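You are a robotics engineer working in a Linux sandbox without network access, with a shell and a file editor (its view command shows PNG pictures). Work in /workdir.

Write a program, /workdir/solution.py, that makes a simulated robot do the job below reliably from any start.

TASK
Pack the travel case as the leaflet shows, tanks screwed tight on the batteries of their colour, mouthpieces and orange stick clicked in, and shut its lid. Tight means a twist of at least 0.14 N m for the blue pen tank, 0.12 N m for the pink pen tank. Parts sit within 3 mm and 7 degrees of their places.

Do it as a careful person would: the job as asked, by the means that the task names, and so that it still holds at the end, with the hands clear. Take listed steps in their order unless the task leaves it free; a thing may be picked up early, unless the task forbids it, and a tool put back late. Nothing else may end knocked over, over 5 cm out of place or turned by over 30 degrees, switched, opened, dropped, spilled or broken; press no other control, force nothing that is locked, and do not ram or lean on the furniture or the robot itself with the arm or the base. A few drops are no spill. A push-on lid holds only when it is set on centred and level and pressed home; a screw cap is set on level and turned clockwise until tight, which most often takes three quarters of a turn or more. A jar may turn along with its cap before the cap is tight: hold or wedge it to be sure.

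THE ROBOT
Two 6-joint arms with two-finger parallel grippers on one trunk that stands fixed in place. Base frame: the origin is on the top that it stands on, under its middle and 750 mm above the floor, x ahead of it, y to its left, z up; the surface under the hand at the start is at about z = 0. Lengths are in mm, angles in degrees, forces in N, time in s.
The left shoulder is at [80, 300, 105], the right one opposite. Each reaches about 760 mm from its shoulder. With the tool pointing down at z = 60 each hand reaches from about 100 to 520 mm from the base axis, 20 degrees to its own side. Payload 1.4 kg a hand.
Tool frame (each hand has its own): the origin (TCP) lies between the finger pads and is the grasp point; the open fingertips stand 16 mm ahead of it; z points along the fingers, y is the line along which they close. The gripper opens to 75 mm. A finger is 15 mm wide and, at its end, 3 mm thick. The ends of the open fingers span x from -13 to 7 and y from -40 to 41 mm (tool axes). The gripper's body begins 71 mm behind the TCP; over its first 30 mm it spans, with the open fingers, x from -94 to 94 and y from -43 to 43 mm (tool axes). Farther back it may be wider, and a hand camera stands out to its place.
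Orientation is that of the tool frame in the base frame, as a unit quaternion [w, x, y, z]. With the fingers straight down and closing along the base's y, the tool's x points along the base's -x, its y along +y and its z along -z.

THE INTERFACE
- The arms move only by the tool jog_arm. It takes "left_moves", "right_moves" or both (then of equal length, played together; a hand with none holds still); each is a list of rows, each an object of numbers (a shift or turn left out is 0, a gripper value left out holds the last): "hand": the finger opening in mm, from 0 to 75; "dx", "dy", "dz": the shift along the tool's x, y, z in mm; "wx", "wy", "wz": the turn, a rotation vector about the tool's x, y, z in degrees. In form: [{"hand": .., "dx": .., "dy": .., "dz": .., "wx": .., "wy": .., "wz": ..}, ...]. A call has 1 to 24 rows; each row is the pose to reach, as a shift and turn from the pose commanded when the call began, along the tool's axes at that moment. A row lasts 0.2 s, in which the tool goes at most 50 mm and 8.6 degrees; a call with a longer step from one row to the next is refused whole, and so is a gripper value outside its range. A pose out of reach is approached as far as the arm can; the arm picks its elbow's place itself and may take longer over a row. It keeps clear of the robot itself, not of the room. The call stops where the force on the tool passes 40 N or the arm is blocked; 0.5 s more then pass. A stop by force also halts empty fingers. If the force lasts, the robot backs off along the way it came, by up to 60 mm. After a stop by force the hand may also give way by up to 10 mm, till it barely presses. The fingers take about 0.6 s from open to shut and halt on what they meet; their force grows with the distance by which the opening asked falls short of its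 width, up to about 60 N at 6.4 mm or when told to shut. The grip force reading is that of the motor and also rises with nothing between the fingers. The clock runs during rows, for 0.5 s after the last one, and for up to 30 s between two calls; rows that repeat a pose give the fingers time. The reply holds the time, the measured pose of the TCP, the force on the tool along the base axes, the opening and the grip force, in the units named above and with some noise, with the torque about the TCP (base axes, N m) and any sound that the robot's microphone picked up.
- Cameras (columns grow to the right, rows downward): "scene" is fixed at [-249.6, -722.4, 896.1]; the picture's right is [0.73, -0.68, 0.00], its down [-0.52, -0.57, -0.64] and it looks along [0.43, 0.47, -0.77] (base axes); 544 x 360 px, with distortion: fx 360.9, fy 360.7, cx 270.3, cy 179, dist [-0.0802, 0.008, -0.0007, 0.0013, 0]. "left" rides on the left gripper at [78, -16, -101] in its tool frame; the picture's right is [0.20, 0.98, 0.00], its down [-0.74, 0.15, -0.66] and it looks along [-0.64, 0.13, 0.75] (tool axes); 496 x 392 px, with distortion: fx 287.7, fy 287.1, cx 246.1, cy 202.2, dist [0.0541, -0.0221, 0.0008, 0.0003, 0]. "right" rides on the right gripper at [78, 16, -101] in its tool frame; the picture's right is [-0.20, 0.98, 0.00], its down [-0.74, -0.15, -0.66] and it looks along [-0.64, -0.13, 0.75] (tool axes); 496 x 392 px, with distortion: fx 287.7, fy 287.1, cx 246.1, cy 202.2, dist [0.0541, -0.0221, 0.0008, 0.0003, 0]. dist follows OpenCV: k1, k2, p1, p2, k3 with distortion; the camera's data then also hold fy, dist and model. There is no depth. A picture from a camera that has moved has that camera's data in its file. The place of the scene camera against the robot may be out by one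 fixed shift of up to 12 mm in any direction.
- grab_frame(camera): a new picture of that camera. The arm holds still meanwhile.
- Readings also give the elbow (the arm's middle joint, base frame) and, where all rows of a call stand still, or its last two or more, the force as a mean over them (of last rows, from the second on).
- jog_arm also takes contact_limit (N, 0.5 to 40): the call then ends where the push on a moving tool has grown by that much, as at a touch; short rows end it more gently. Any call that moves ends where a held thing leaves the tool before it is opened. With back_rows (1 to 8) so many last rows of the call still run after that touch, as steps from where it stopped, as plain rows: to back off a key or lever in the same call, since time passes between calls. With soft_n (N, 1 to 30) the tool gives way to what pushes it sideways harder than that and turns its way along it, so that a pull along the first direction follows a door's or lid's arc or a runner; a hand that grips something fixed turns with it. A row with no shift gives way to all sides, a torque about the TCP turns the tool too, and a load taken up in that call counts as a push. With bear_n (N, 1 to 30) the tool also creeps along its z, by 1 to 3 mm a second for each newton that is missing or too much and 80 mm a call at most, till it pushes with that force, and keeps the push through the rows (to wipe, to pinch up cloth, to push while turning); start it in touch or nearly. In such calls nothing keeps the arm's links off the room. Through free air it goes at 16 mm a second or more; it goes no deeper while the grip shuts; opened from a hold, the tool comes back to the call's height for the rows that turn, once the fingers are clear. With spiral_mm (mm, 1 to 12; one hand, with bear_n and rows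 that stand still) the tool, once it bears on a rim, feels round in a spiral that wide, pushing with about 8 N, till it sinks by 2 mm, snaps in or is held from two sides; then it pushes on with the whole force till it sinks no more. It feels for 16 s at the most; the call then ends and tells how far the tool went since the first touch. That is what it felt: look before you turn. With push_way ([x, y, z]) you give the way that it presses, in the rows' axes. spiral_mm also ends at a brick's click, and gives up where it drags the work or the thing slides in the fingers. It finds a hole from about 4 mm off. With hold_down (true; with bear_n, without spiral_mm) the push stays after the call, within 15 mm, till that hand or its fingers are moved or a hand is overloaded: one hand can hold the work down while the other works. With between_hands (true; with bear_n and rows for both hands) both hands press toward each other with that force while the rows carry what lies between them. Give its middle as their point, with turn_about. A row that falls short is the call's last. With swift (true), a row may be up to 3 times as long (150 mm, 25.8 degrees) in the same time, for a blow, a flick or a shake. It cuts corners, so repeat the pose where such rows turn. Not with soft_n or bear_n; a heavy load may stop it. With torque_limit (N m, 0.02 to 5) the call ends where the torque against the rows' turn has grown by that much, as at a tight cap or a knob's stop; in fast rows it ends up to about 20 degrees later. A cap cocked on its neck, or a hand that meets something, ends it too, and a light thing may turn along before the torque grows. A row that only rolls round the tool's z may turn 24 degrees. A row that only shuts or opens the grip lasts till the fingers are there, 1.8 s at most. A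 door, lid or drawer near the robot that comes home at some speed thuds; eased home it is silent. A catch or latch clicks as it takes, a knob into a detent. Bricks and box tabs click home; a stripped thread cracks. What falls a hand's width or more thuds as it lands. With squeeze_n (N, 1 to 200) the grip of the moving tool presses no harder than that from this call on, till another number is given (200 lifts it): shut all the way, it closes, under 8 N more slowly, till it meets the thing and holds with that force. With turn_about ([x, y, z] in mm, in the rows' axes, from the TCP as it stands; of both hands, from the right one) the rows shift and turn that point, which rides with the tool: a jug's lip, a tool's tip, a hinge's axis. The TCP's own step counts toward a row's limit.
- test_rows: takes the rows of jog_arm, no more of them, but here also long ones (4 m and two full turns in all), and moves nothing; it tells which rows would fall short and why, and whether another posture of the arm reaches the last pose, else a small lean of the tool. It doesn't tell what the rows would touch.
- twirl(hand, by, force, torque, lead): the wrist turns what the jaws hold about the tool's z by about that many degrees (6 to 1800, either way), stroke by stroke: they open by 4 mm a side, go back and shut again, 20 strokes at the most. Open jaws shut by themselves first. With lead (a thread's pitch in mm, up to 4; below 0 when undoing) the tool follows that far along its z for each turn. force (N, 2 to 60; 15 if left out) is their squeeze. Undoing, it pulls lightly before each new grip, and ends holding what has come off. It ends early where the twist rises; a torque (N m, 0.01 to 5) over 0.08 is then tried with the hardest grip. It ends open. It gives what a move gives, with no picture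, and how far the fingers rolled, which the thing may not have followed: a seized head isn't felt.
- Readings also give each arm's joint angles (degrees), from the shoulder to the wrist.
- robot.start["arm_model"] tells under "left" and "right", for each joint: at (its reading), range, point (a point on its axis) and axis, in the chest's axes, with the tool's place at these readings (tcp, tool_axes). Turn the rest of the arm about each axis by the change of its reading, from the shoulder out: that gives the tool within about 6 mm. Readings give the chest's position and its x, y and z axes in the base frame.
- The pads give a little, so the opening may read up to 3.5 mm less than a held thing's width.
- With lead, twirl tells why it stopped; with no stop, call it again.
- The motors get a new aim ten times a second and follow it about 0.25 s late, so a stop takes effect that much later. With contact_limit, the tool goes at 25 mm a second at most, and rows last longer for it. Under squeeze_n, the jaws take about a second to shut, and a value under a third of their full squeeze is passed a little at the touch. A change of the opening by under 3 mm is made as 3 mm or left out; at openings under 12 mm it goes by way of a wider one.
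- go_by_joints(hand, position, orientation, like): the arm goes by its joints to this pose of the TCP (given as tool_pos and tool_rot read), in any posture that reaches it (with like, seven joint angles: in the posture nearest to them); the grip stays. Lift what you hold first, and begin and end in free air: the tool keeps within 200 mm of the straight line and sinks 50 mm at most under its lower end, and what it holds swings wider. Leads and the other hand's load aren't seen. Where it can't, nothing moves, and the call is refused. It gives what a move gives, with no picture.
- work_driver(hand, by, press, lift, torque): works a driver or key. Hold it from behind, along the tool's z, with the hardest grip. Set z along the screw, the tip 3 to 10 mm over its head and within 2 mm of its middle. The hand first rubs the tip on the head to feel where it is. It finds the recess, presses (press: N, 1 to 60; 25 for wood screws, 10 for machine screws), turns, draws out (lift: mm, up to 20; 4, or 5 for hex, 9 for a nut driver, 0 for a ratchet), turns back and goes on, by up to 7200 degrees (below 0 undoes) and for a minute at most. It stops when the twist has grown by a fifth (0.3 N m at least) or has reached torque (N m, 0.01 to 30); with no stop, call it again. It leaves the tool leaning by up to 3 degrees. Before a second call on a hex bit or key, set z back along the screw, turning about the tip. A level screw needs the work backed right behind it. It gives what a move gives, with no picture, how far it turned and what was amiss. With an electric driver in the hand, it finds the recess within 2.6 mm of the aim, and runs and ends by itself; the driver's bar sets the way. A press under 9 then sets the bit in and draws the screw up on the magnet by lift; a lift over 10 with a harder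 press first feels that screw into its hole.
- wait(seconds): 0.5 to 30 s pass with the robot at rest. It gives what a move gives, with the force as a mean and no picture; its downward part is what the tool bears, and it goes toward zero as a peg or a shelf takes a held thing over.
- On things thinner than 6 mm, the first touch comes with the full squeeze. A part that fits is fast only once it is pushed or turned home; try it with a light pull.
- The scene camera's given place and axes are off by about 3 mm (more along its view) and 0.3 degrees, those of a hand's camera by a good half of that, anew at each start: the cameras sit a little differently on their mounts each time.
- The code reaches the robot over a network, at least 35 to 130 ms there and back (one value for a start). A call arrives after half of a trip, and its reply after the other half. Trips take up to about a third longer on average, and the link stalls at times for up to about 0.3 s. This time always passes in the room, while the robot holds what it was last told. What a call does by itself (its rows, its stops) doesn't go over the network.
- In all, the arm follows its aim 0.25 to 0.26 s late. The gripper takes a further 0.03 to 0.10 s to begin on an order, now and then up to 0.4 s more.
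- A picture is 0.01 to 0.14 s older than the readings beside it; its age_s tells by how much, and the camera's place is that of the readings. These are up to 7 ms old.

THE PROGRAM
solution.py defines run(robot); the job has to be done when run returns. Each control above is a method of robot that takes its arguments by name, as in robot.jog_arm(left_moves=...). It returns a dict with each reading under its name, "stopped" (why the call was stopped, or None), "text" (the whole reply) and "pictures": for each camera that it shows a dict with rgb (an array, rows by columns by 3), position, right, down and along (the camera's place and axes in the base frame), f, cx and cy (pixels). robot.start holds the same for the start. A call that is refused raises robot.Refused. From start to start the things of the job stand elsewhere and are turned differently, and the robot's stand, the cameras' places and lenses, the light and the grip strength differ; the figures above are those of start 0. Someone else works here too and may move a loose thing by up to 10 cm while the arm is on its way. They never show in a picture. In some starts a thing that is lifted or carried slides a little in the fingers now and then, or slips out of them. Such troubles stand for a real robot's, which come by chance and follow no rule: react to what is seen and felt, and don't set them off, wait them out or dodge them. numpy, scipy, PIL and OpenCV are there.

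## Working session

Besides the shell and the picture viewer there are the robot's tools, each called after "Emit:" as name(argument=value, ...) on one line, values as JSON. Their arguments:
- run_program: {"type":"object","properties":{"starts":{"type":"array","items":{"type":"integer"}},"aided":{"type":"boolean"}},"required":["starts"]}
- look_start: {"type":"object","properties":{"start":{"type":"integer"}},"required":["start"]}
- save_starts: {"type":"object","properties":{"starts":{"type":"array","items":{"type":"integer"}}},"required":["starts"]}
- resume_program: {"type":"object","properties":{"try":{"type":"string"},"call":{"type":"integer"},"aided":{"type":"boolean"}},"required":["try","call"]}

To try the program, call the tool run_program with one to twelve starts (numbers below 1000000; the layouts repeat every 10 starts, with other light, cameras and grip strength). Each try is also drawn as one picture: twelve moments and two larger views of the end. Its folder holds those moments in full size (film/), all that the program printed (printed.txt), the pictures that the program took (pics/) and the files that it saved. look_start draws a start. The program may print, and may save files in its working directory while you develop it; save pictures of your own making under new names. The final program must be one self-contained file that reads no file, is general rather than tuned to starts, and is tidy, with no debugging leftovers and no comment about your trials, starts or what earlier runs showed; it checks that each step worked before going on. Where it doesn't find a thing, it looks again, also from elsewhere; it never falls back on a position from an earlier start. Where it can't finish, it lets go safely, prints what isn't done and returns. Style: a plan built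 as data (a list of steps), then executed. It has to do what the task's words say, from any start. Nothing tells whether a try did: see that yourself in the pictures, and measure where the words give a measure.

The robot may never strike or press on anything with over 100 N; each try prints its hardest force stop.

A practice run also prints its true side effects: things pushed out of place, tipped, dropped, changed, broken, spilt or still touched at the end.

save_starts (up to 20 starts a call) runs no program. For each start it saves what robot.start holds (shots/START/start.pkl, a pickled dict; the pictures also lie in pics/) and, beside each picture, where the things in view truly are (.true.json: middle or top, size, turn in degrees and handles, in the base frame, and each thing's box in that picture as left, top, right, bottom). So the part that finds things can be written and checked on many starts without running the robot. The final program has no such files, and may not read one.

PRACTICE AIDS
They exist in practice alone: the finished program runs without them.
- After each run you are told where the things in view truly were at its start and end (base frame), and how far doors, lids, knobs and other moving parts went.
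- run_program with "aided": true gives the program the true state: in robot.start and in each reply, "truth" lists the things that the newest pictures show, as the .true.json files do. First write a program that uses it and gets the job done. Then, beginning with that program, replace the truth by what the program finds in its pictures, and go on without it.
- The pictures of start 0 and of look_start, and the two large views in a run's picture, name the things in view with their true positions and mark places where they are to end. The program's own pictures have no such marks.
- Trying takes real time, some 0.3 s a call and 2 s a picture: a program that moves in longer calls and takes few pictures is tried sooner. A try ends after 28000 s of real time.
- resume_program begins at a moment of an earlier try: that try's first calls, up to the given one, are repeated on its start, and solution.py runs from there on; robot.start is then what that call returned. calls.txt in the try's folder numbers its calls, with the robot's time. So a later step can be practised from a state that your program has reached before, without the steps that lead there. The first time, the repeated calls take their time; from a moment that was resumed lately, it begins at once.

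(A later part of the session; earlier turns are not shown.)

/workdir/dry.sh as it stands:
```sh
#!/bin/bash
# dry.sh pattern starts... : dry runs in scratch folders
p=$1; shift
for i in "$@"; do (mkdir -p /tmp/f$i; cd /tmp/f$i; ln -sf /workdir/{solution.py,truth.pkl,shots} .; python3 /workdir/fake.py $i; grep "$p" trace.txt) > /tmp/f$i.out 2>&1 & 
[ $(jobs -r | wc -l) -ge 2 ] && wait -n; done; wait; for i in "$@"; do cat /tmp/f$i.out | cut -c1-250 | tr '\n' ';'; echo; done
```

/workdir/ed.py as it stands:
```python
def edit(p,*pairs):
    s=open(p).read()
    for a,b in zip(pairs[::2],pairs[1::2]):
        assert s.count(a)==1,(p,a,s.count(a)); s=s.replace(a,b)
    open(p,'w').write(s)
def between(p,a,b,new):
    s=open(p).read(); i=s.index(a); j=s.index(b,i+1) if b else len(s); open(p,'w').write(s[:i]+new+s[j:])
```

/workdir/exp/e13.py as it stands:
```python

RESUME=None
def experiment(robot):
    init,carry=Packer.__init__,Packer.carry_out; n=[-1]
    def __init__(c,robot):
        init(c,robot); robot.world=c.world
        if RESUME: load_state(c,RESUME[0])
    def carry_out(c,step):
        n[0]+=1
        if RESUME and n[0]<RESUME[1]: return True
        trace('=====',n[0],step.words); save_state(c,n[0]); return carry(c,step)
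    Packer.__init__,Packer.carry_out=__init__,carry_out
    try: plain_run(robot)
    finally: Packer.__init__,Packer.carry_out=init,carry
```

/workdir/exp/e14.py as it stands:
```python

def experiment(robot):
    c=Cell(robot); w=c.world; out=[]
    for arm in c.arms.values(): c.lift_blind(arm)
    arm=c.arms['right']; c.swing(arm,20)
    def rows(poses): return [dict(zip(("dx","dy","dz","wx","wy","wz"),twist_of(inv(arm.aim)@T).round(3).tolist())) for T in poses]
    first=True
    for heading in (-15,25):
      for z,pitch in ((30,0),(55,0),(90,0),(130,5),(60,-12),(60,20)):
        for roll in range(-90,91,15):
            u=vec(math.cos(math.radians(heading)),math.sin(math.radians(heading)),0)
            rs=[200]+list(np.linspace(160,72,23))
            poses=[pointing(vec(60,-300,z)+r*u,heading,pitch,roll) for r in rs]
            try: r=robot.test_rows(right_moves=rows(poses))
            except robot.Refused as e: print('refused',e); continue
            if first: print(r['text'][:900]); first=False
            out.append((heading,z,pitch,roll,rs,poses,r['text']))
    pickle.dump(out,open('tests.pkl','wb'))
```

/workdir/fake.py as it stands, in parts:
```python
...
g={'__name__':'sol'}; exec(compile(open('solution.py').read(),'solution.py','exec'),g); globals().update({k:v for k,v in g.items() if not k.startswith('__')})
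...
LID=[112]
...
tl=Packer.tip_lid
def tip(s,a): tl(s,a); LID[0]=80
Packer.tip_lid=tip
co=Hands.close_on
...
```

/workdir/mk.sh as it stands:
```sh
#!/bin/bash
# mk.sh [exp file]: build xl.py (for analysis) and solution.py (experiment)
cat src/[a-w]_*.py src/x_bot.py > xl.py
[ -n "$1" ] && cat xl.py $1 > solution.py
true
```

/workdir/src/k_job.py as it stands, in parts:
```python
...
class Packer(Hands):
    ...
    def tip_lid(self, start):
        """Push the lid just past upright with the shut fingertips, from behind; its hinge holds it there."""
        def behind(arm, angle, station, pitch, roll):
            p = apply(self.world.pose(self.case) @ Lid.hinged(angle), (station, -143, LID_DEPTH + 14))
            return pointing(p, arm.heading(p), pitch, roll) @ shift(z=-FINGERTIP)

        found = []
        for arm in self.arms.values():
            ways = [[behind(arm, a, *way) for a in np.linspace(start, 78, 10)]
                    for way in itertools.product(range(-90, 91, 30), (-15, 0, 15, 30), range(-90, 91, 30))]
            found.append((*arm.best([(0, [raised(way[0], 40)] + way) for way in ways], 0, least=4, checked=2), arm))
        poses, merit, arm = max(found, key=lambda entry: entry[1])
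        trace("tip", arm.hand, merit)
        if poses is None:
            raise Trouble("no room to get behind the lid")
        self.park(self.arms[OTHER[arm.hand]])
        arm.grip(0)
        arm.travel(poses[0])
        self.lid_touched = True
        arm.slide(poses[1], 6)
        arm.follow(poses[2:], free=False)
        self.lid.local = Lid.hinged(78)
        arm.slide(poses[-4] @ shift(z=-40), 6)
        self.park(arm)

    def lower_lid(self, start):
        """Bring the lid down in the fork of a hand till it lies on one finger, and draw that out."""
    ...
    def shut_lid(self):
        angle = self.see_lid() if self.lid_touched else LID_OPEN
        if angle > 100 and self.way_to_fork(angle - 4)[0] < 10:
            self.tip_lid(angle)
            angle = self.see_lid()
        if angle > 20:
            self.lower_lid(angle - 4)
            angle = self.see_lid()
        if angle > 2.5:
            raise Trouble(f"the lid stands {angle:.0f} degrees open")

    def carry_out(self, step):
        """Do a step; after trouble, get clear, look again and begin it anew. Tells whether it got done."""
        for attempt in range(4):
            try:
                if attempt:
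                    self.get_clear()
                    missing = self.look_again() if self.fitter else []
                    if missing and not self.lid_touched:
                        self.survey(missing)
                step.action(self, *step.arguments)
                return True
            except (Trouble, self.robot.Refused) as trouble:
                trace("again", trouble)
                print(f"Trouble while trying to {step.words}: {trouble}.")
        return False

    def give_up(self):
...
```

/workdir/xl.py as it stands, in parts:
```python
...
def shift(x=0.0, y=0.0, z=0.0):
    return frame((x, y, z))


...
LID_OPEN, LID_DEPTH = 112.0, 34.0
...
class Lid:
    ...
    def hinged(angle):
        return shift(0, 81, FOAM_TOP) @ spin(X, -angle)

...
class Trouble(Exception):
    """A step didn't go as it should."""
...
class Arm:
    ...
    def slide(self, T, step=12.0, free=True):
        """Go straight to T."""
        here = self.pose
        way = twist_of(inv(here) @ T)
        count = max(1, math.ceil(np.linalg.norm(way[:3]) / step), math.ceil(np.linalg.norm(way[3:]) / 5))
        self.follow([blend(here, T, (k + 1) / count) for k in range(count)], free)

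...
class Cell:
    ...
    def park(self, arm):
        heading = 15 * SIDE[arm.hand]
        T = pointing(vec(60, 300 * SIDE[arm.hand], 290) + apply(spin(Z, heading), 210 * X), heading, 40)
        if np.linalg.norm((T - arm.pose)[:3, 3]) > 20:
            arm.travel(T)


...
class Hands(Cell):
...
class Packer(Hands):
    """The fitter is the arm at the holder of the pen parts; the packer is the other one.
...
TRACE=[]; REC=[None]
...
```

```bash
cd /workdir && python3 - <<'E'
from ed import *
edit('src/k_job.py','(station, -143, LID_DEPTH + 14)','(station, -143, LID_DEPTH + 24)','np.linspace(start, 78, 10)','np.linspace(start, 73, 12)','Lid.hinged(78)','Lid.hinged(80)','(-15, 0, 15, 30), range(-90, 91, 30)','(15, 30), (-90, -60, 60, 90)')
E
./mk.sh exp/e13.py; ./dry.sh " again" B-300_{19,21,22,23,24} B-100_{33,35} B-300_25
```

```text
[233, -347, 85] [203, -71, 93] [189, 190, 82];The case is packed and shut.;B-300_19 cpu 32 ['coil 2 12'] ['tip right 23.63', 'lid 11.11 left [1 38 0 -1]'];
[219, -344, 95] [202, -87, 98] [212, 202, 108];The case is packed and shut.;B-300_21 cpu 30 ['coil 2 12', 'red refill -12'] ['tip right 24.80', 'lid 11.11 left [1 38 0 -1]'];
[235, -340, 80] [185, -78, 98] [185, 182, 72];The case is packed and shut.;B-300_22 cpu 31 ['coil 1 12', 'coil 2 12'] ['tip right 23.01', 'lid 11.11 left [1 38 0 -1]'];
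[222, -344, 81] [202, -88, 96] [227, 199, 99];The case is packed and shut.;B-300_23 cpu 33 ['coil 2 12'] ['tip right 23.41', 'lid 11.11 left [1 38 0 -1]'];
[237, -342, 92] [190, -83, 91] [183, 203, 100];The case is packed and shut.;B-300_24 cpu 34 ['coil 2 12', 'red refill -22'] ['tip left 22.86', 'lid 11.11 left [1 38 0 -1]'];
[232, -144, 100] [197, 116, 88] [191, 390, 78];The case is packed and shut.;B-100_33 cpu 30 ['green refill -12'] ['tip right 22.96', 'lid 20.34 right [-1 38 0 1]'];
[236, -143, 100] [177, 140, 82] [211, 380, 102];The case is packed and shut.;B-100_35 cpu 30 ['brown refill -12'] ['tip left 22.27', 'lid 24.66 right [-1 30 0 1]'];
[244, -338, 83] [194, -55, 85] [176, 184, 75];The case is packed and shut.;B-300_25 cpu 29 ['red refill -12'] ['lid 12.22 left [1 46 0 -1]'];
```

```bash
cd /workdir && cp exp/e13.py exp/e14.py && cat >> exp/e14.py <<'E'
_rng=np.random.default_rng(1); _fetch=Hands.fetch
def fetch(c,arm,part,grips,hole):
    seed=int(abs(c.robot.start['left_tool_pos'][0])*10)+len(TRACE)
    u=np.random.default_rng(seed).uniform
    return _fetch(c,arm,part,[g._replace(cost=-u(0,1)*g.cost*2) for g in grips],hole)
Hands.fetch=fetch
_wf=Packer.way_to_fork
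Packer.way_to_fork=lambda c,s:(0,None,None) if s>104 else _wf(c,s)
E
./mk.sh exp/e14.py; ./dry.sh " again" 0 2 4 7
```

```text
Trouble while trying to shut the lid: no room to get behind the lid.;Trouble while trying to shut the lid: no room to get behind the lid.;Trouble while trying to shut the lid: no room to get behind the lid.;Trouble while trying to shut the lid: no room to get behind the lid.;Not done: shut the lid.;0 cpu 34 ['blue mouthpiece 0', 'pink mouthpiece -12', 'stick 12', 'coil 1 -12', 'coil 2 22', 'coil 3 12', 'coil 4 -22', 'brown refill 22', 'green refill 22', 'yellow refill -22', 'red refill -22'] ['tip left -inf', 'tip left -inf', 'tip left -inf', ';750 again no room to get behind the lid;765 again no room to get behind the lid;778 again no room to get behind the lid;791 again no room to get behind the lid;
The case is packed and shut.;2 cpu 28 ['stick 12', 'coil 1 22', 'coil 2 22', 'coil 3 12', 'coil 4 12', 'brown refill -22', 'green refill -22', 'yellow refill -22', 'red refill 22'] ['tip right 23.52', 'lid 20.34 right [-1 38 0 1]'];
Trouble while trying to shut the lid: no room to get behind the lid.;Trouble while trying to shut the lid: no room to get behind the lid.;Trouble while trying to shut the lid: no room to get behind the lid.;Trouble while trying to shut the lid: no room to get behind the lid.;Not done: shut the lid.;4 cpu 34 ['blue mouthpiece -12', 'pink mouthpiece -12', 'stick 12', 'coil 1 22', 'coil 2 12', 'coil 3 12', 'coil 4 -12', 'brown refill 22', 'green refill 22', 'yellow refill 12', 'red refill -12'] ['tip left -inf', 'tip left -inf', 'tip left -inf', ';736 again no room to get behind the lid;751 again no room to get behind the lid;764 again no room to get behind the lid;777 again no room to get behind the lid;
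The case is packed and shut.;7 cpu 27 ['blue mouthpiece 0', 'stick -12', 'coil 1 22', 'coil 2 12', 'coil 3 22', 'coil 4 12', 'brown refill 12', 'green refill 22', 'yellow refill -22', 'red refill -22'] ['tip left 23.57', 'lid 9.67 left [1 30 0 -1]'];
```

```bash
cd /workdir && python3 - <<'E'
from ed import *
edit('src/k_job.py','''            raise Trouble("no room to get behind the lid")
''','''            return False
''','''        arm.slide(poses[-4] @ shift(z=-40), 6)
        self.park(arm)
''','''        arm.slide(poses[-4] @ shift(z=-40), 6)
        self.park(arm)
        return True
''','''[0] < 10:
            self.tip_lid(angle)
''','''[0] < 10 and self.tip_lid(angle):
''','"""Push the lid just past upright with the shut fingertips, from behind; its hinge holds it there."""','"""Push the lid just past upright, where its hinge holds it, with the shut fingertips; tells whether there was room."""')
edit('fake.py','def tip(s,a): tl(s,a); LID[0]=80','def tip(s,a):\n    if tl(s,a): LID[0]=80; return True')
edit('exp/e14.py','if s>104 else',"if s>104 and c.fitter.hand=='right' else")
E
./mk.sh exp/e14.py; ./dry.sh " again" 0 2
```

```text
The case is packed and shut.;0 cpu 35 ['blue mouthpiece 0', 'pink mouthpiece -12', 'stick 12', 'coil 1 -12', 'coil 2 22', 'coil 3 12', 'coil 4 -22', 'brown refill 22', 'green refill 22', 'yellow refill -22', 'red refill -22'] ['lid 22.51 left [-1 30 0 1]'];
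The case is packed and shut.;2 cpu 31 ['stick 12', 'coil 1 22', 'coil 2 22', 'coil 3 12', 'coil 4 12', 'brown refill -22', 'green refill -22', 'yellow refill -22', 'red refill 22'] ['tip right 23.52', 'lid 20.34 right [-1 38 0 1]'];
```

Emit:
run_program(starts=[50,51,52,53,54,55,56,57,58,59], aided=true)

```text
start 50: the program ran to its end; ended at 1192 s after 837 calls; force stops 0; side effects: none; picture: runs/030_start50/film.png
truly, at the start (base frame, mm): travel case middle [213.0, -240.0, 11.0], turned -87.0 degrees; blue pen battery middle [207.0, 108.0, 41.0], turned -92.0 degrees; pink pen battery middle [205.0, 58.0, 41.0], turned -92.0 degrees; white wall plug middle [192.0, -17.0, 27.0], turned 178.0 degrees; short car plug middle [132.0, -492.0, 21.0], turned -178.0 degrees; tobacco refill middle [231.0, -511.0, 27.0], turned -88.0 degrees; brass pen coil middle [179.0, -421.0, 18.0], turned -88.0 degrees; menthol refill middle [227.0, -420.0, 27.0], turned -88.0 degrees; brass pen coil middle [180.0, -467.0, 18.0], turned -88.0 degrees; vanilla refill middle [229.0, -465.0, 27.0], turned -88.0 degrees; brass pen coil middle [182.0, -513.0, 18.0], turned -88.0 degrees; brass pen coil middle [184.0, -559.0, 18.0], turned -88.0 degrees; blue pen tank middle [158.0, 60.0, 31.0], turned -92.0 degrees; pink pen tank middle [160.0, 110.0, 31.0], turned -92.0 degrees; black mouthpiece middle [110.0, 61.0, 24.0], turned -92.0 degrees; orange charging stick middle [117.0, -14.0, 29.0], turned 178.0 degrees
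truly, at the end (base frame, mm): travel case middle [213.0, -240.0, 11.0], turned -87.0 degrees; white wall plug middle [228.0, -162.0, 23.0], turned -46.0 degrees; orange charging stick middle [229.0, -194.0, 23.0], turned -21.0 degrees; blue staff t-shirt middle [234.0, 350.0, 41.0], its own corners (two of the hem, then the upper outer ends) [[232.0, 481.0, 4.0], [257.0, 331.0, 2.0], [127.0, 446.0, 1.0], [298.0, 434.0, 1.0]], the middle of its top edge [208.0, 220.0, 7.0], 13% lying open; travel case lid middle [213.0, -240.0, 48.0], turned to -0.0 degrees (shut 0.0, open 112.0); refill holder middle [182.0, -490.0, 7.0], turned -88.0 degrees; travel case leaflet middle [514.0, 103.0, 133.0], turned -94.0 degrees; green towel middle [513.0, -532.0, 22.0], its own corners [[531.0, -416.0, 1.0], [486.0, -510.0, 1.0], [531.0, -682.0, 1.0], [633.0, -566.0, 1.0]], 22% lying open; pen parts holder middle [159.0, 39.0, 10.0], turned -92.0 degrees
truly, parts that move: travel case lid turns from 0 (shut) to 112 (open) degrees: -0 at the start, -0 to -0 on the way, -0 at the end
The case is packed and shut.

start 51: the program ran to its end; ended at 1218 s after 842 calls; force stops 0; side effects: none; picture: runs/030_start51/film.png
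truly, at the start (base frame, mm): travel case middle [216.0, -208.0, 11.0], turned -93.0 degrees; blue pen battery middle [215.0, 110.0, 41.0], turned -90.0 degrees; pink pen battery middle [215.0, 60.0, 41.0], turned -90.0 degrees; white wall plug middle [205.0, -15.0, 27.0], turned -180.0 degrees; short car plug middle [119.0, -474.0, 21.0], turned 161.0 degrees; tobacco refill middle [204.0, -527.0, 27.0], turned -109.0 degrees; menthol refill middle [234.0, -440.0, 27.0], turned -109.0 degrees; vanilla refill middle [219.0, -484.0, 27.0], turned -109.0 degrees; cherry refill middle [189.0, -571.0, 27.0], turned -109.0 degrees; blue pen tank middle [168.0, 60.0, 31.0], turned -90.0 degrees; pink pen tank middle [168.0, 110.0, 31.0], turned -90.0 degrees; orange charging stick middle [130.0, -15.0, 29.0], turned 180.0 degrees; travel case lid middle [352.0, -214.0, 88.0], turned to 112.0 degrees (shut 0.0, open 112.0); blue staff t-shirt middle [234.0, 350.0, 41.0], its own corners (two of the hem, then the upper outer ends) [[232.0, 481.0, 4.0], [257.0, 331.0, 2.0], [127.0, 446.0, 1.0], [298.0, 434.0, 1.0]], the middle of its top edge [208.0, 220.0, 7.0], 13% lying open; green towel middle [513.0, -532.0, 22.0], its own corners [[531.0, -416.0, 1.0], [486.0, -510.0, 1.0], [531.0, -682.0, 1.0], [633.0, -566.0, 1.0]], 22% lying open; travel case leaflet middle [485.0, 68.0, 133.0], turned -78.0 degrees
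truly, at the end (base frame, mm): travel case middle [216.0, -208.0, 11.0], turned -93.0 degrees; white wall plug middle [238.0, -132.0, 23.0], turned -52.0 degrees; orange charging stick middle [236.0, -164.0, 23.0], turned -166.0 degrees; blue staff t-shirt middle [234.0, 350.0, 41.0], its own corners (two of the hem, then the upper outer ends) [[232.0, 481.0, 4.0], [257.0, 331.0, 2.0], [127.0, 446.0, 1.0], [298.0, 434.0, 1.0]], the middle of its top edge [208.0, 220.0, 7.0], 13% lying open; travel case lid middle [216.0, -208.0, 48.0], turned to -0.0 degrees (shut 0.0, open 112.0); refill holder middle [166.0, -490.0, 7.0], turned -109.0 degrees; travel case leaflet middle [485.0, 68.0, 133.0], turned -78.0 degrees; green towel middle [513.0, -532.0, 22.0], its own corners [[531.0, -416.0, 1.0], [486.0, -510.0, 1.0], [531.0, -682.0, 1.0], [633.0, -566.0, 1.0]], 22% lying open; pen parts holder middle [170.0, 40.0, 10.0], turned -90.0 degrees
truly, parts that move: travel case lid turns from 0 (shut) to 112 (open) degrees: 112 at the start, -0 to 112 on the way, -0 at the end
The case is packed and shut.

start 52: the program ran to its end; ended at 1367 s after 931 calls; force stops 0; side effects: none; picture: runs/030_start52/film.png
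truly, at the start (base frame, mm): travel case middle [195.0, 41.0, 11.0], turned 97.0 degrees; blue pen battery middle [181.0, -315.0, 41.0], turned 96.0 degrees; pink pen battery middle [176.0, -266.0, 41.0], turned 96.0 degrees; white wall plug middle [177.0, -190.0, 27.0], turned 6.0 degrees; short car plug middle [279.0, 288.0, 21.0], turned -5.0 degrees; tobacco refill middle [183.0, 319.0, 27.0], turned 85.0 degrees; brass pen coil middle [224.0, 223.0, 18.0], turned 85.0 degrees; menthol refill middle [176.0, 227.0, 27.0], turned 85.0 degrees; brass pen coil middle [228.0, 269.0, 18.0], turned 85.0 degrees; vanilla refill middle [179.0, 273.0, 27.0], turned 85.0 degrees; brass pen coil middle [232.0, 315.0, 18.0], turned 85.0 degrees; cherry refill middle [187.0, 365.0, 27.0], turned 85.0 degrees; blue pen tank middle [222.0, -260.0, 31.0], turned 96.0 degrees; black mouthpiece middle [276.0, -305.0, 24.0], turned 96.0 degrees; pink pen tank middle [228.0, -310.0, 31.0], turned 96.0 degrees; black mouthpiece middle [270.0, -255.0, 24.0], turned 96.0 degrees
truly, at the end (base frame, mm): travel case middle [186.0, 68.0, 11.0], turned 88.0 degrees; blue pen battery middle [239.0, 3.0, 20.0], turned 179.0 degrees; pink pen battery middle [207.0, 3.0, 20.0], turned -2.0 degrees; white wall plug middle [166.0, -8.0, 23.0], turned -48.0 degrees; short car plug middle [169.0, 94.0, 22.0], turned -2.0 degrees; tobacco refill middle [134.0, 158.0, 29.0], turned -50.0 degrees; brass pen coil middle [126.0, -18.0, 24.0], turned -12.0 degrees; menthol refill middle [170.0, 157.0, 29.0], turned 148.0 degrees; brass pen coil middle [126.0, 14.0, 24.0], turned -22.0 degrees; vanilla refill middle [206.0, 156.0, 29.0], turned -142.0 degrees; brass pen coil middle [127.0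, 46.0, 24.0], turned -34.0 degrees; cherry refill middle [243.0, 154.0, 29.0], turned 47.0 degrees; brass pen coil middle [127.0, 78.0, 24.0], turned -59.0 degrees; blue pen tank middle [241.0, 59.0, 20.0], turned 179.0 degrees; black mouthpiece middle [241.0, 85.0, 20.0], turned 178.0 degrees; pink pen tank middle [208.0, 59.0, 20.0], turned -1.0 degrees
Trouble while trying to shut the lid: the lid isn't seen.
Trouble while trying to shut the lid: the lid isn't seen.
Trouble while trying to shut the lid: the lid isn't seen.
Trouble while trying to shut the lid: the lid isn't seen.
Not done: shut the lid.

start 53: the program ran to its end; ended at 1301 s after 928 calls; force stops 0; side effects: none; picture: runs/030_start53/film.png
truly, at the start (base frame, mm): travel case middle [201.0, -232.0, 11.0], turned -89.0 degrees; blue pen battery middle [231.0, 102.0, 41.0], turned -100.0 degrees; pink pen battery middle [222.0, 52.0, 41.0], turned -100.0 degrees; white wall plug middle [199.0, -19.0, 27.0], turned 170.0 degrees; short car plug middle [164.0, -499.0, 21.0], turned 180.0 degrees; tobacco refill middle [262.0, -523.0, 27.0], turned -90.0 degrees; brass pen coil middle [214.0, -431.0, 18.0], turned -90.0 degrees; menthol refill middle [263.0, -431.0, 27.0], turned -90.0 degrees; brass pen coil middle [213.0, -477.0, 18.0], turned -90.0 degrees; vanilla refill middle [262.0, -477.0, 27.0], turned -90.0 degrees; brass pen coil middle [213.0, -523.0, 18.0], turned -90.0 degrees; cherry refill middle [262.0, -569.0, 27.0], turned -90.0 degrees; brass pen coil middle [213.0, -569.0, 18.0], turned -90.0 degrees; blue pen tank middle [176.0, 61.0, 31.0], turned -100.0 degrees; pink pen tank middle [185.0, 110.0, 31.0], turned -100.0 degrees; orange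 charging stick middle [125.0, -6.0, 29.0], turned 170.0 degrees
truly, at the end (base frame, mm): travel case middle [202.0, -232.0, 11.0], turned -89.0 degrees; white wall plug middle [218.0, -154.0, 23.0], turned -48.0 degrees; orange charging stick middle [219.0, -186.0, 23.0], turned 15.0 degrees; blue staff t-shirt middle [234.0, 350.0, 41.0], its own corners (two of the hem, then the upper outer ends) [[232.0, 481.0, 4.0], [257.0, 331.0, 2.0], [127.0, 446.0, 1.0], [298.0, 434.0, 1.0]], the middle of its top edge [208.0, 220.0, 7.0], 13% lying open; travel case lid middle [201.0, -232.0, 48.0], turned to -0.0 degrees (shut 0.0, open 112.0); refill holder middle [214.0, -500.0, 7.0], turned -90.0 degrees; travel case leaflet middle [451.0, 146.0, 133.0], turned -88.0 degrees; green towel middle [513.0, -532.0, 22.0], its own corners [[531.0, -416.0, 1.0], [486.0, -510.0, 1.0], [531.0, -682.0, 1.0], [633.0, -566.0, 1.0]], 22% lying open; pen parts holder middle [174.0, 41.0, 10.0], turned -101.0 degrees
truly, parts that move: travel case lid turns from 0 (shut) to 112 (open) degrees: 112 at the start, -0 to 112 on the way, -0 at the end
The case is packed and shut.

start 54: the program ran to its end; ended at 1236 s after 857 calls; force stops 0; side effects: none; picture: runs/030_start54/film.png
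truly, at the start (base frame, mm): travel case middle [219.0, -231.0, 11.0], turned -90.0 degrees; blue pen battery middle [219.0, 120.0, 41.0], turned -84.0 degrees; pink pen battery middle [225.0, 70.0, 41.0], turned -84.0 degrees; white wall plug middle [223.0, -5.0, 27.0], turned -174.0 degrees; short car plug middle [132.0, -475.0, 21.0], turned 174.0 degrees; tobacco refill middle [227.0, -509.0, 27.0], turned -96.0 degrees; brass pen coil middle [189.0, -412.0, 18.0], turned -96.0 degrees; menthol refill middle [237.0, -417.0, 27.0], turned -96.0 degrees; brass pen coil middle [184.0, -458.0, 18.0], turned -96.0 degrees; vanilla refill middle [232.0, -463.0, 27.0], turned -96.0 degrees; brass pen coil middle [179.0, -503.0, 18.0], turned -96.0 degrees; cherry refill middle [222.0, -554.0, 27.0], turned -96.0 degrees; brass pen coil middle [174.0, -549.0, 18.0], turned -96.0 degrees; blue pen tank middle [178.0, 65.0, 31.0], turned -84.0 degrees; black mouthpiece middle [125.0, 109.0, 24.0], turned -84.0 degrees; pink pen tank middle [172.0, 115.0, 31.0], turned -84.0 degrees
truly, at the end (base frame, mm): travel case middle [219.0, -231.0, 11.0], turned -90.0 degrees; white wall plug middle [237.0, -153.0, 23.0], turned -48.0 degrees; orange charging stick middle [237.0, -186.0, 23.0], turned 47.0 degrees; blue staff t-shirt middle [234.0, 350.0, 41.0], its own corners (two of the hem, then the upper outer ends) [[232.0, 481.0, 4.0], [257.0, 331.0, 2.0], [127.0, 446.0, 1.0], [298.0, 434.0, 1.0]], the middle of its top edge [208.0, 220.0, 7.0], 13% lying open; travel case lid middle [219.0, -231.0, 48.0], turned to -0.0 degrees (shut 0.0, open 112.0); refill holder middle [182.0, -481.0, 7.0], turned -96.0 degrees; green towel middle [513.0, -532.0, 22.0],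 its own corners [[531.0, -416.0, 1.0], [486.0, -510.0, 1.0], [531.0, -682.0, 1.0], [633.0, -566.0, 1.0]], 22% lying open; travel case leaflet middle [511.0, 41.0, 133.0], turned -93.0 degrees; pen parts holder middle [182.0, 45.0, 10.0], turned -84.0 degrees
truly, parts that move: travel case lid turns from 0 (shut) to 112 (open) degrees: 112 at the start, -0 to 112 on the way, -0 at the end
The case is packed and shut.

start 55: the program ran to its end; ended at 1190 s after 823 calls; force stops 0; side effects: none; picture: runs/030_start55/film.png
truly, at the start (base frame, mm): travel case middle [216.0, -238.0, 11.0], turned -97.0 degrees; blue pen battery middle [201.0, 110.0, 41.0], turned -91.0 degrees; pink pen battery middle [200.0, 60.0, 41.0], turned -91.0 degrees; white wall plug middle [188.0, -15.0, 27.0], turned 179.0 degrees; short car plug middle [165.0, -485.0, 21.0], turned -178.0 degrees; tobacco refill middle [263.0, -506.0, 27.0], turned -88.0 degrees; brass pen coil middle [212.0, -415.0, 18.0], turned -88.0 degrees; menthol refill middle [261.0, -414.0, 27.0], turned -88.0 degrees; brass pen coil middle [213.0, -461.0, 18.0], turned -88.0 degrees; vanilla refill middle [262.0, -460.0, 27.0], turned -88.0 degrees; brass pen coil middle [214.0, -507.0, 18.0], turned -88.0 degrees; cherry refill middle [265.0, -552.0, 27.0], turned -88.0 degrees; brass pen coil middle [216.0, -553.0, 18.0], turned -88.0 degrees; blue pen tank middle [153.0, 61.0, 31.0], turned -91.0 degrees; black mouthpiece middle [106.0, 112.0, 24.0], turned -91.0 degrees; pink pen tank middle [154.0, 111.0, 31.0], turned -91.0 degrees
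truly, at the end (base frame, mm): travel case middle [216.0, -238.0, 11.0], turned -97.0 degrees; white wall plug middle [244.0, -164.0, 23.0], turned -56.0 degrees; orange charging stick middle [239.0, -195.0, 23.0], turned 19.0 degrees; blue staff t-shirt middle [234.0, 350.0, 41.0], its own corners (two of the hem, then the upper outer ends) [[232.0, 481.0, 4.0], [257.0, 331.0, 2.0], [127.0, 446.0, 1.0], [298.0, 434.0, 1.0]], the middle of its top edge [208.0, 220.0, 7.0], 13% lying open; travel case lid middle [216.0, -238.0, 48.0], turned to -0.0 degrees (shut 0.0, open 112.0); refill holder middle [215.0, -484.0, 7.0], turned -88.0 degrees; green towel middle [513.0, -532.0, 22.0], its own corners [[531.0, -416.0, 1.0], [486.0, -510.0, 1.0], [531.0, -682.0, 1.0], [633.0, -566.0, 1.0]], 22% lying open; travel case leaflet middle [483.0, 61.0, 133.0], turned -83.0 degrees; pen parts holder middle [155.0, 41.0, 10.0], turned -91.0 degrees
truly, parts that move: travel case lid turns from 0 (shut) to 112 (open) degrees: 112 at the start, -0 to 112 on the way, -0 at the end
The case is packed and shut.

start 56: the program ran to its end; ended at 1236 s after 859 calls; force stops 0; side effects: none; picture: runs/030_start56/film.png
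truly, at the start (base frame, mm): travel case middle [211.0, -202.0, 11.0], turned -83.0 degrees; blue pen battery middle [215.0, 110.0, 41.0], turned -90.0 degrees; pink pen battery middle [215.0, 60.0, 41.0], turned -90.0 degrees; white wall plug middle [205.0, -15.0, 27.0], turned -180.0 degrees; short car plug middle [151.0, -475.0, 21.0], turned 170.0 degrees; tobacco refill middle [244.0, -515.0, 27.0], turned -100.0 degrees; brass pen coil middle [212.0, -416.0, 18.0], turned -100.0 degrees; menthol refill middle [260.0, -424.0, 27.0], turned -100.0 degrees; brass pen coil middle [204.0, -461.0, 18.0], turned -100.0 degrees; vanilla refill middle [252.0, -470.0, 27.0], turned -100.0 degrees; brass pen coil middle [196.0, -507.0, 18.0], turned -100.0 degrees; cherry refill middle [236.0, -560.0, 27.0], turned -100.0 degrees; brass pen coil middle [188.0, -552.0, 18.0], turned -100.0 degrees; blue pen tank middle [168.0, 60.0, 31.0], turned -90.0 degrees; pink pen tank middle [168.0, 110.0, 31.0], turned -90.0 degrees; orange charging stick middle [130.0, -15.0, 29.0], turned 180.0 degrees
truly, at the end (base frame, mm): travel case middle [211.0, -202.0, 11.0], turned -83.0 degrees; white wall plug middle [220.0, -124.0, 23.0], turned -42.0 degrees; orange charging stick middle [224.0, -156.0, 23.0], turned -147.0 degrees; blue staff t-shirt middle [234.0, 350.0, 41.0], its own corners (two of the hem, then the upper outer ends) [[232.0, 481.0, 4.0], [257.0, 331.0, 2.0], [127.0, 446.0, 1.0], [298.0, 434.0, 1.0]], the middle of its top edge [208.0, 220.0, 7.0], 13% lying open; travel case lid middle [211.0, -203.0, 48.0], turned to -0.0 degrees (shut 0.0, open 112.0); refill holder middle [201.0, -484.0, 7.0], turned -100.0 degrees; travel case leaflet middle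 [480.0, 131.0, 133.0], turned -87.0 degrees; green towel middle [513.0, -532.0, 22.0], its own corners [[531.0, -416.0, 1.0], [486.0, -510.0, 1.0], [531.0, -682.0, 1.0], [633.0, -566.0, 1.0]], 22% lying open; pen parts holder middle [170.0, 40.0, 10.0], turned -90.0 degrees
truly, parts that move: travel case lid turns from 0 (shut) to 112 (open) degrees: 112 at the start, -0 to 112 on the way, -0 at the end
The case is packed and shut.

start 57: the program ran to its end; ended at 683 s after 381 calls; force stops 0; side effects: none; picture: runs/030_start57/film.png
truly, at the start (base frame, mm): travel case middle [201.0, -70.0, 11.0], turned 86.0 degrees; blue pen battery middle [182.0, -415.0, 41.0], turned 88.0 degrees; pink pen battery middle [184.0, -365.0, 41.0], turned 88.0 degrees; white wall plug middle [197.0, -290.0, 27.0], turned -2.0 degrees; short car plug middle [272.0, 196.0, 21.0], turned 3.0 degrees; tobacco refill middle [173.0, 214.0, 27.0], turned 93.0 degrees; brass pen coil middle [227.0, 125.0, 18.0], turned 93.0 degrees; menthol refill middle [178.0, 122.0, 27.0], turned 93.0 degrees; brass pen coil middle [225.0, 171.0, 18.0], turned 93.0 degrees; vanilla refill middle [176.0, 168.0, 27.0], turned 93.0 degrees; cherry refill middle [171.0, 260.0, 27.0], turned 93.0 degrees; blue pen tank middle [231.0, -366.0, 31.0], turned 88.0 degrees; pink pen tank middle [229.0, -416.0, 31.0], turned 88.0 degrees; orange charging stick middle [272.0, -293.0, 29.0], turned -2.0 degrees; pen parts holder middle [230.0, -346.0, 10.0], turned 88.0 degrees; refill holder middle [222.0, 194.0, 7.0], turned 93.0 degrees
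truly, at the end (base frame, mm): travel case middle [201.0, -70.0, 11.0], turned 86.0 degrees; blue pen battery middle [182.0, -415.0, 41.0], turned 103.0 degrees; pink pen battery middle [185.0, -365.0, 41.0], turned 158.0 degrees; white wall plug middle [197.0, -290.0, 27.0], turned -2.0 degrees; short car plug middle [272.0, 196.0, 21.0], turned 3.0 degrees; tobacco refill middle [173.0, 214.0, 27.0], turned 93.0 degrees; brass pen coil middle [227.0, 125.0, 18.0], turned 93.0 degrees; menthol refill middle [178.0, 122.0, 27.0], turned 93.0 degrees; brass pen coil middle [225.0, 171.0, 18.0], turned 93.0 degrees; vanilla refill middle [176.0, 168.0, 27.0], turned 93.0 degrees; brass pen coil middle [222.0, 217.0, 18.0], turned 93.0 degrees; cherry refill middle [171.0, 260.0, 27.0], turned 93.0 degrees; brass pen coil middle [220.0, 263.0, 18.0], turned 93.0 degrees; blue pen tank middle [182.0, -415.0, 97.0], turned 145.0 degrees; pink pen tank middle [185.0, -365.0, 97.0], turned -112.0 degrees; orange charging stick middle [272.0, -293.0, 29.0], turned -2.0 degrees
truly, parts that move: travel case lid turns from 0 (shut) to 112 (open) degrees: 112 at the start, 112 to 112 on the way, 112 at the end
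Trouble while trying to click the blue pen's mouthpiece in: no room to set the blue mouthpiece.
Trouble while trying to click the blue pen's mouthpiece in: no room to set the blue mouthpiece.
Trouble while trying to click the blue pen's mouthpiece in: no room to set the blue mouthpiece.
Trouble while trying to click the blue pen's mouthpiece in: no room to set the blue mouthpiece.
Not done: click the blue pen's mouthpiece in; click the pink pen's mouthpiece in; pack the pink pen; pack the blue pen; pack the car plug; click the stick into the wall plug; pack the wall plug; pack coil 1; pack coil 2; pack coil 3; pack coil 4; pack the brown refill; pack the green refill; pack the yellow refill; pack the red refill; shut the lid.

start 58: the program ran to its end; ended at 1238 s after 835 calls; force stops 0; side effects: none; picture: runs/030_start58/film.png
truly, at the start (base frame, mm): travel case middle [216.0, -203.0, 11.0], turned -97.0 degrees; blue pen battery middle [212.0, 111.0, 41.0], turned -95.0 degrees; pink pen battery middle [208.0, 61.0, 41.0], turned -95.0 degrees; white wall plug middle [192.0, -13.0, 27.0], turned 175.0 degrees; short car plug middle [163.0, -484.0, 21.0], turned 179.0 degrees; tobacco refill middle [261.0, -508.0, 27.0], turned -91.0 degrees; brass pen coil middle [213.0, -416.0, 18.0], turned -91.0 degrees; menthol refill middle [262.0, -416.0, 27.0], turned -91.0 degrees; brass pen coil middle [213.0, -462.0, 18.0], turned -91.0 degrees; vanilla refill middle [262.0, -462.0, 27.0], turned -91.0 degrees; brass pen coil middle [212.0, -508.0, 18.0], turned -91.0 degrees; cherry refill middle [261.0, -554.0, 27.0], turned -91.0 degrees; brass pen coil middle [212.0, -554.0, 18.0], turned -91.0 degrees; blue pen tank middle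 [161.0, 65.0, 31.0], turned -95.0 degrees; black mouthpiece middle [117.0, 119.0, 24.0], turned -95.0 degrees; pink pen tank middle [165.0, 115.0, 31.0], turned -95.0 degrees
truly, at the end (base frame, mm): travel case middle [216.0, -203.0, 11.0], turned -97.0 degrees; white wall plug middle [244.0, -129.0, 23.0], turned -56.0 degrees; orange charging stick middle [239.0, -160.0, 23.0], turned -130.0 degrees; blue staff t-shirt middle [234.0, 350.0, 41.0], its own corners (two of the hem, then the upper outer ends) [[232.0, 481.0, 4.0], [257.0, 331.0, 2.0], [127.0, 446.0, 1.0], [298.0, 434.0, 1.0]], the middle of its top edge [208.0, 220.0, 7.0], 13% lying open; travel case lid middle [216.0, -202.0, 48.0], turned to -0.0 degrees (shut 0.0, open 112.0); refill holder middle [213.0, -485.0, 7.0], turned -90.0 degrees; travel case leaflet middle [498.0, 154.0, 133.0], turned -95.0 degrees; green towel middle [513.0, -532.0, 22.0], its own corners [[531.0, -416.0, 1.0], [486.0, -510.0, 1.0], [531.0, -682.0, 1.0], [633.0, -566.0, 1.0]], 22% lying open; pen parts holder middle [162.0, 45.0, 10.0], turned -95.0 degrees
truly, parts that move: travel case lid turns from 0 (shut) to 112 (open) degrees: -0 at the start, -0 to -0 on the way, -0 at the end
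The case is packed and shut.

start 59: the program ran to its end; ended at 1025 s after 760 calls; force stops 0; side effects: none; picture: runs/030_start59/film.png
truly, at the start (base frame, mm): travel case middle [212.0, -239.0, 11.0], turned -93.0 degrees; blue pen battery middle [217.0, 118.0, 41.0], turned -87.0 degrees; pink pen battery middle [220.0, 68.0, 41.0], turned -87.0 degrees; white wall plug middle [213.0, -8.0, 27.0], turned -177.0 degrees; short car plug middle [128.0, -509.0, 21.0], turned -172.0 degrees; tobacco refill middle [229.0, -519.0, 27.0], turned -82.0 degrees; brass pen coil middle [168.0, -434.0, 18.0], turned -82.0 degrees; menthol refill middle [216.0, -428.0, 27.0], turned -82.0 degrees; brass pen coil middle [174.0, -480.0, 18.0], turned -82.0 degrees; vanilla refill middle [222.0, -473.0, 27.0], turned -82.0 degrees; brass pen coil middle [180.0, -526.0, 18.0], turned -82.0 degrees; cherry refill middle [235.0, -565.0, 27.0], turned -82.0 degrees; brass pen coil middle [186.0, -571.0, 18.0], turned -82.0 degrees; blue pen tank middle [173.0, 65.0, 31.0], turned -87.0 degrees; pink pen tank middle [170.0, 115.0, 31.0], turned -87.0 degrees; orange charging stick middle [138.0, -11.0, 29.0], turned -177.0 degrees
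truly, at the end (base frame, mm): travel case middle [212.0, -239.0, 11.0], turned -93.0 degrees; blue pen battery middle [220.0, 115.0, 41.0], turned -98.0 degrees; pink pen battery middle [219.0, 67.0, 41.0], turned -78.0 degrees; white wall plug middle [213.0, -8.0, 27.0], turned -177.0 degrees; short car plug middle [128.0, -509.0, 21.0], turned -172.0 degrees; tobacco refill middle [229.0, -519.0, 27.0], turned -82.0 degrees; brass pen coil middle [168.0, -434.0, 18.0], turned -82.0 degrees; menthol refill middle [216.0, -428.0, 27.0], turned -82.0 degrees; brass pen coil middle [174.0, -480.0, 18.0], turned -82.0 degrees; vanilla refill middle [222.0, -473.0, 27.0], turned -82.0 degrees; brass pen coil middle [180.0, -526.0, 18.0], turned -82.0 degrees; cherry refill middle [235.0, -565.0, 27.0], turned -82.0 degrees; brass pen coil middle [186.0, -571.0, 18.0], turned -82.0 degrees; black mouthpiece middle [176.0, 188.0, 5.0], turned -43.0 degrees; pink pen tank middle [219.0, 67.0, 97.0], turned 83.0 degrees; black mouthpiece middle [125.0, 63.0, 24.0], turned -87.0 degrees
truly, parts that move: travel case lid turns from 0 (shut) to 112 (open) degrees: 112 at the start, 112 to 112 on the way, 112 at the end
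Trouble while trying to click the blue pen's mouthpiece in: the blue mouthpiece doesn't go in.
Trouble while trying to click the blue pen's mouthpiece in: no room to set the blue mouthpiece.
Trouble while trying to click the blue pen's mouthpiece in: no room to set the blue mouthpiece.
Trouble while trying to click the blue pen's mouthpiece in: no room to set the blue mouthpiece.
Not done: click the blue pen's mouthpiece in; click the pink pen's mouthpiece in; pack the pink pen; pack the blue pen; pack the car plug; click the stick into the wall plug; pack the wall plug; pack coil 1; pack coil 2; pack coil 3; pack coil 4; pack the brown refill; pack the green refill; pack the yellow refill; pack the red refill; shut the lid.
```

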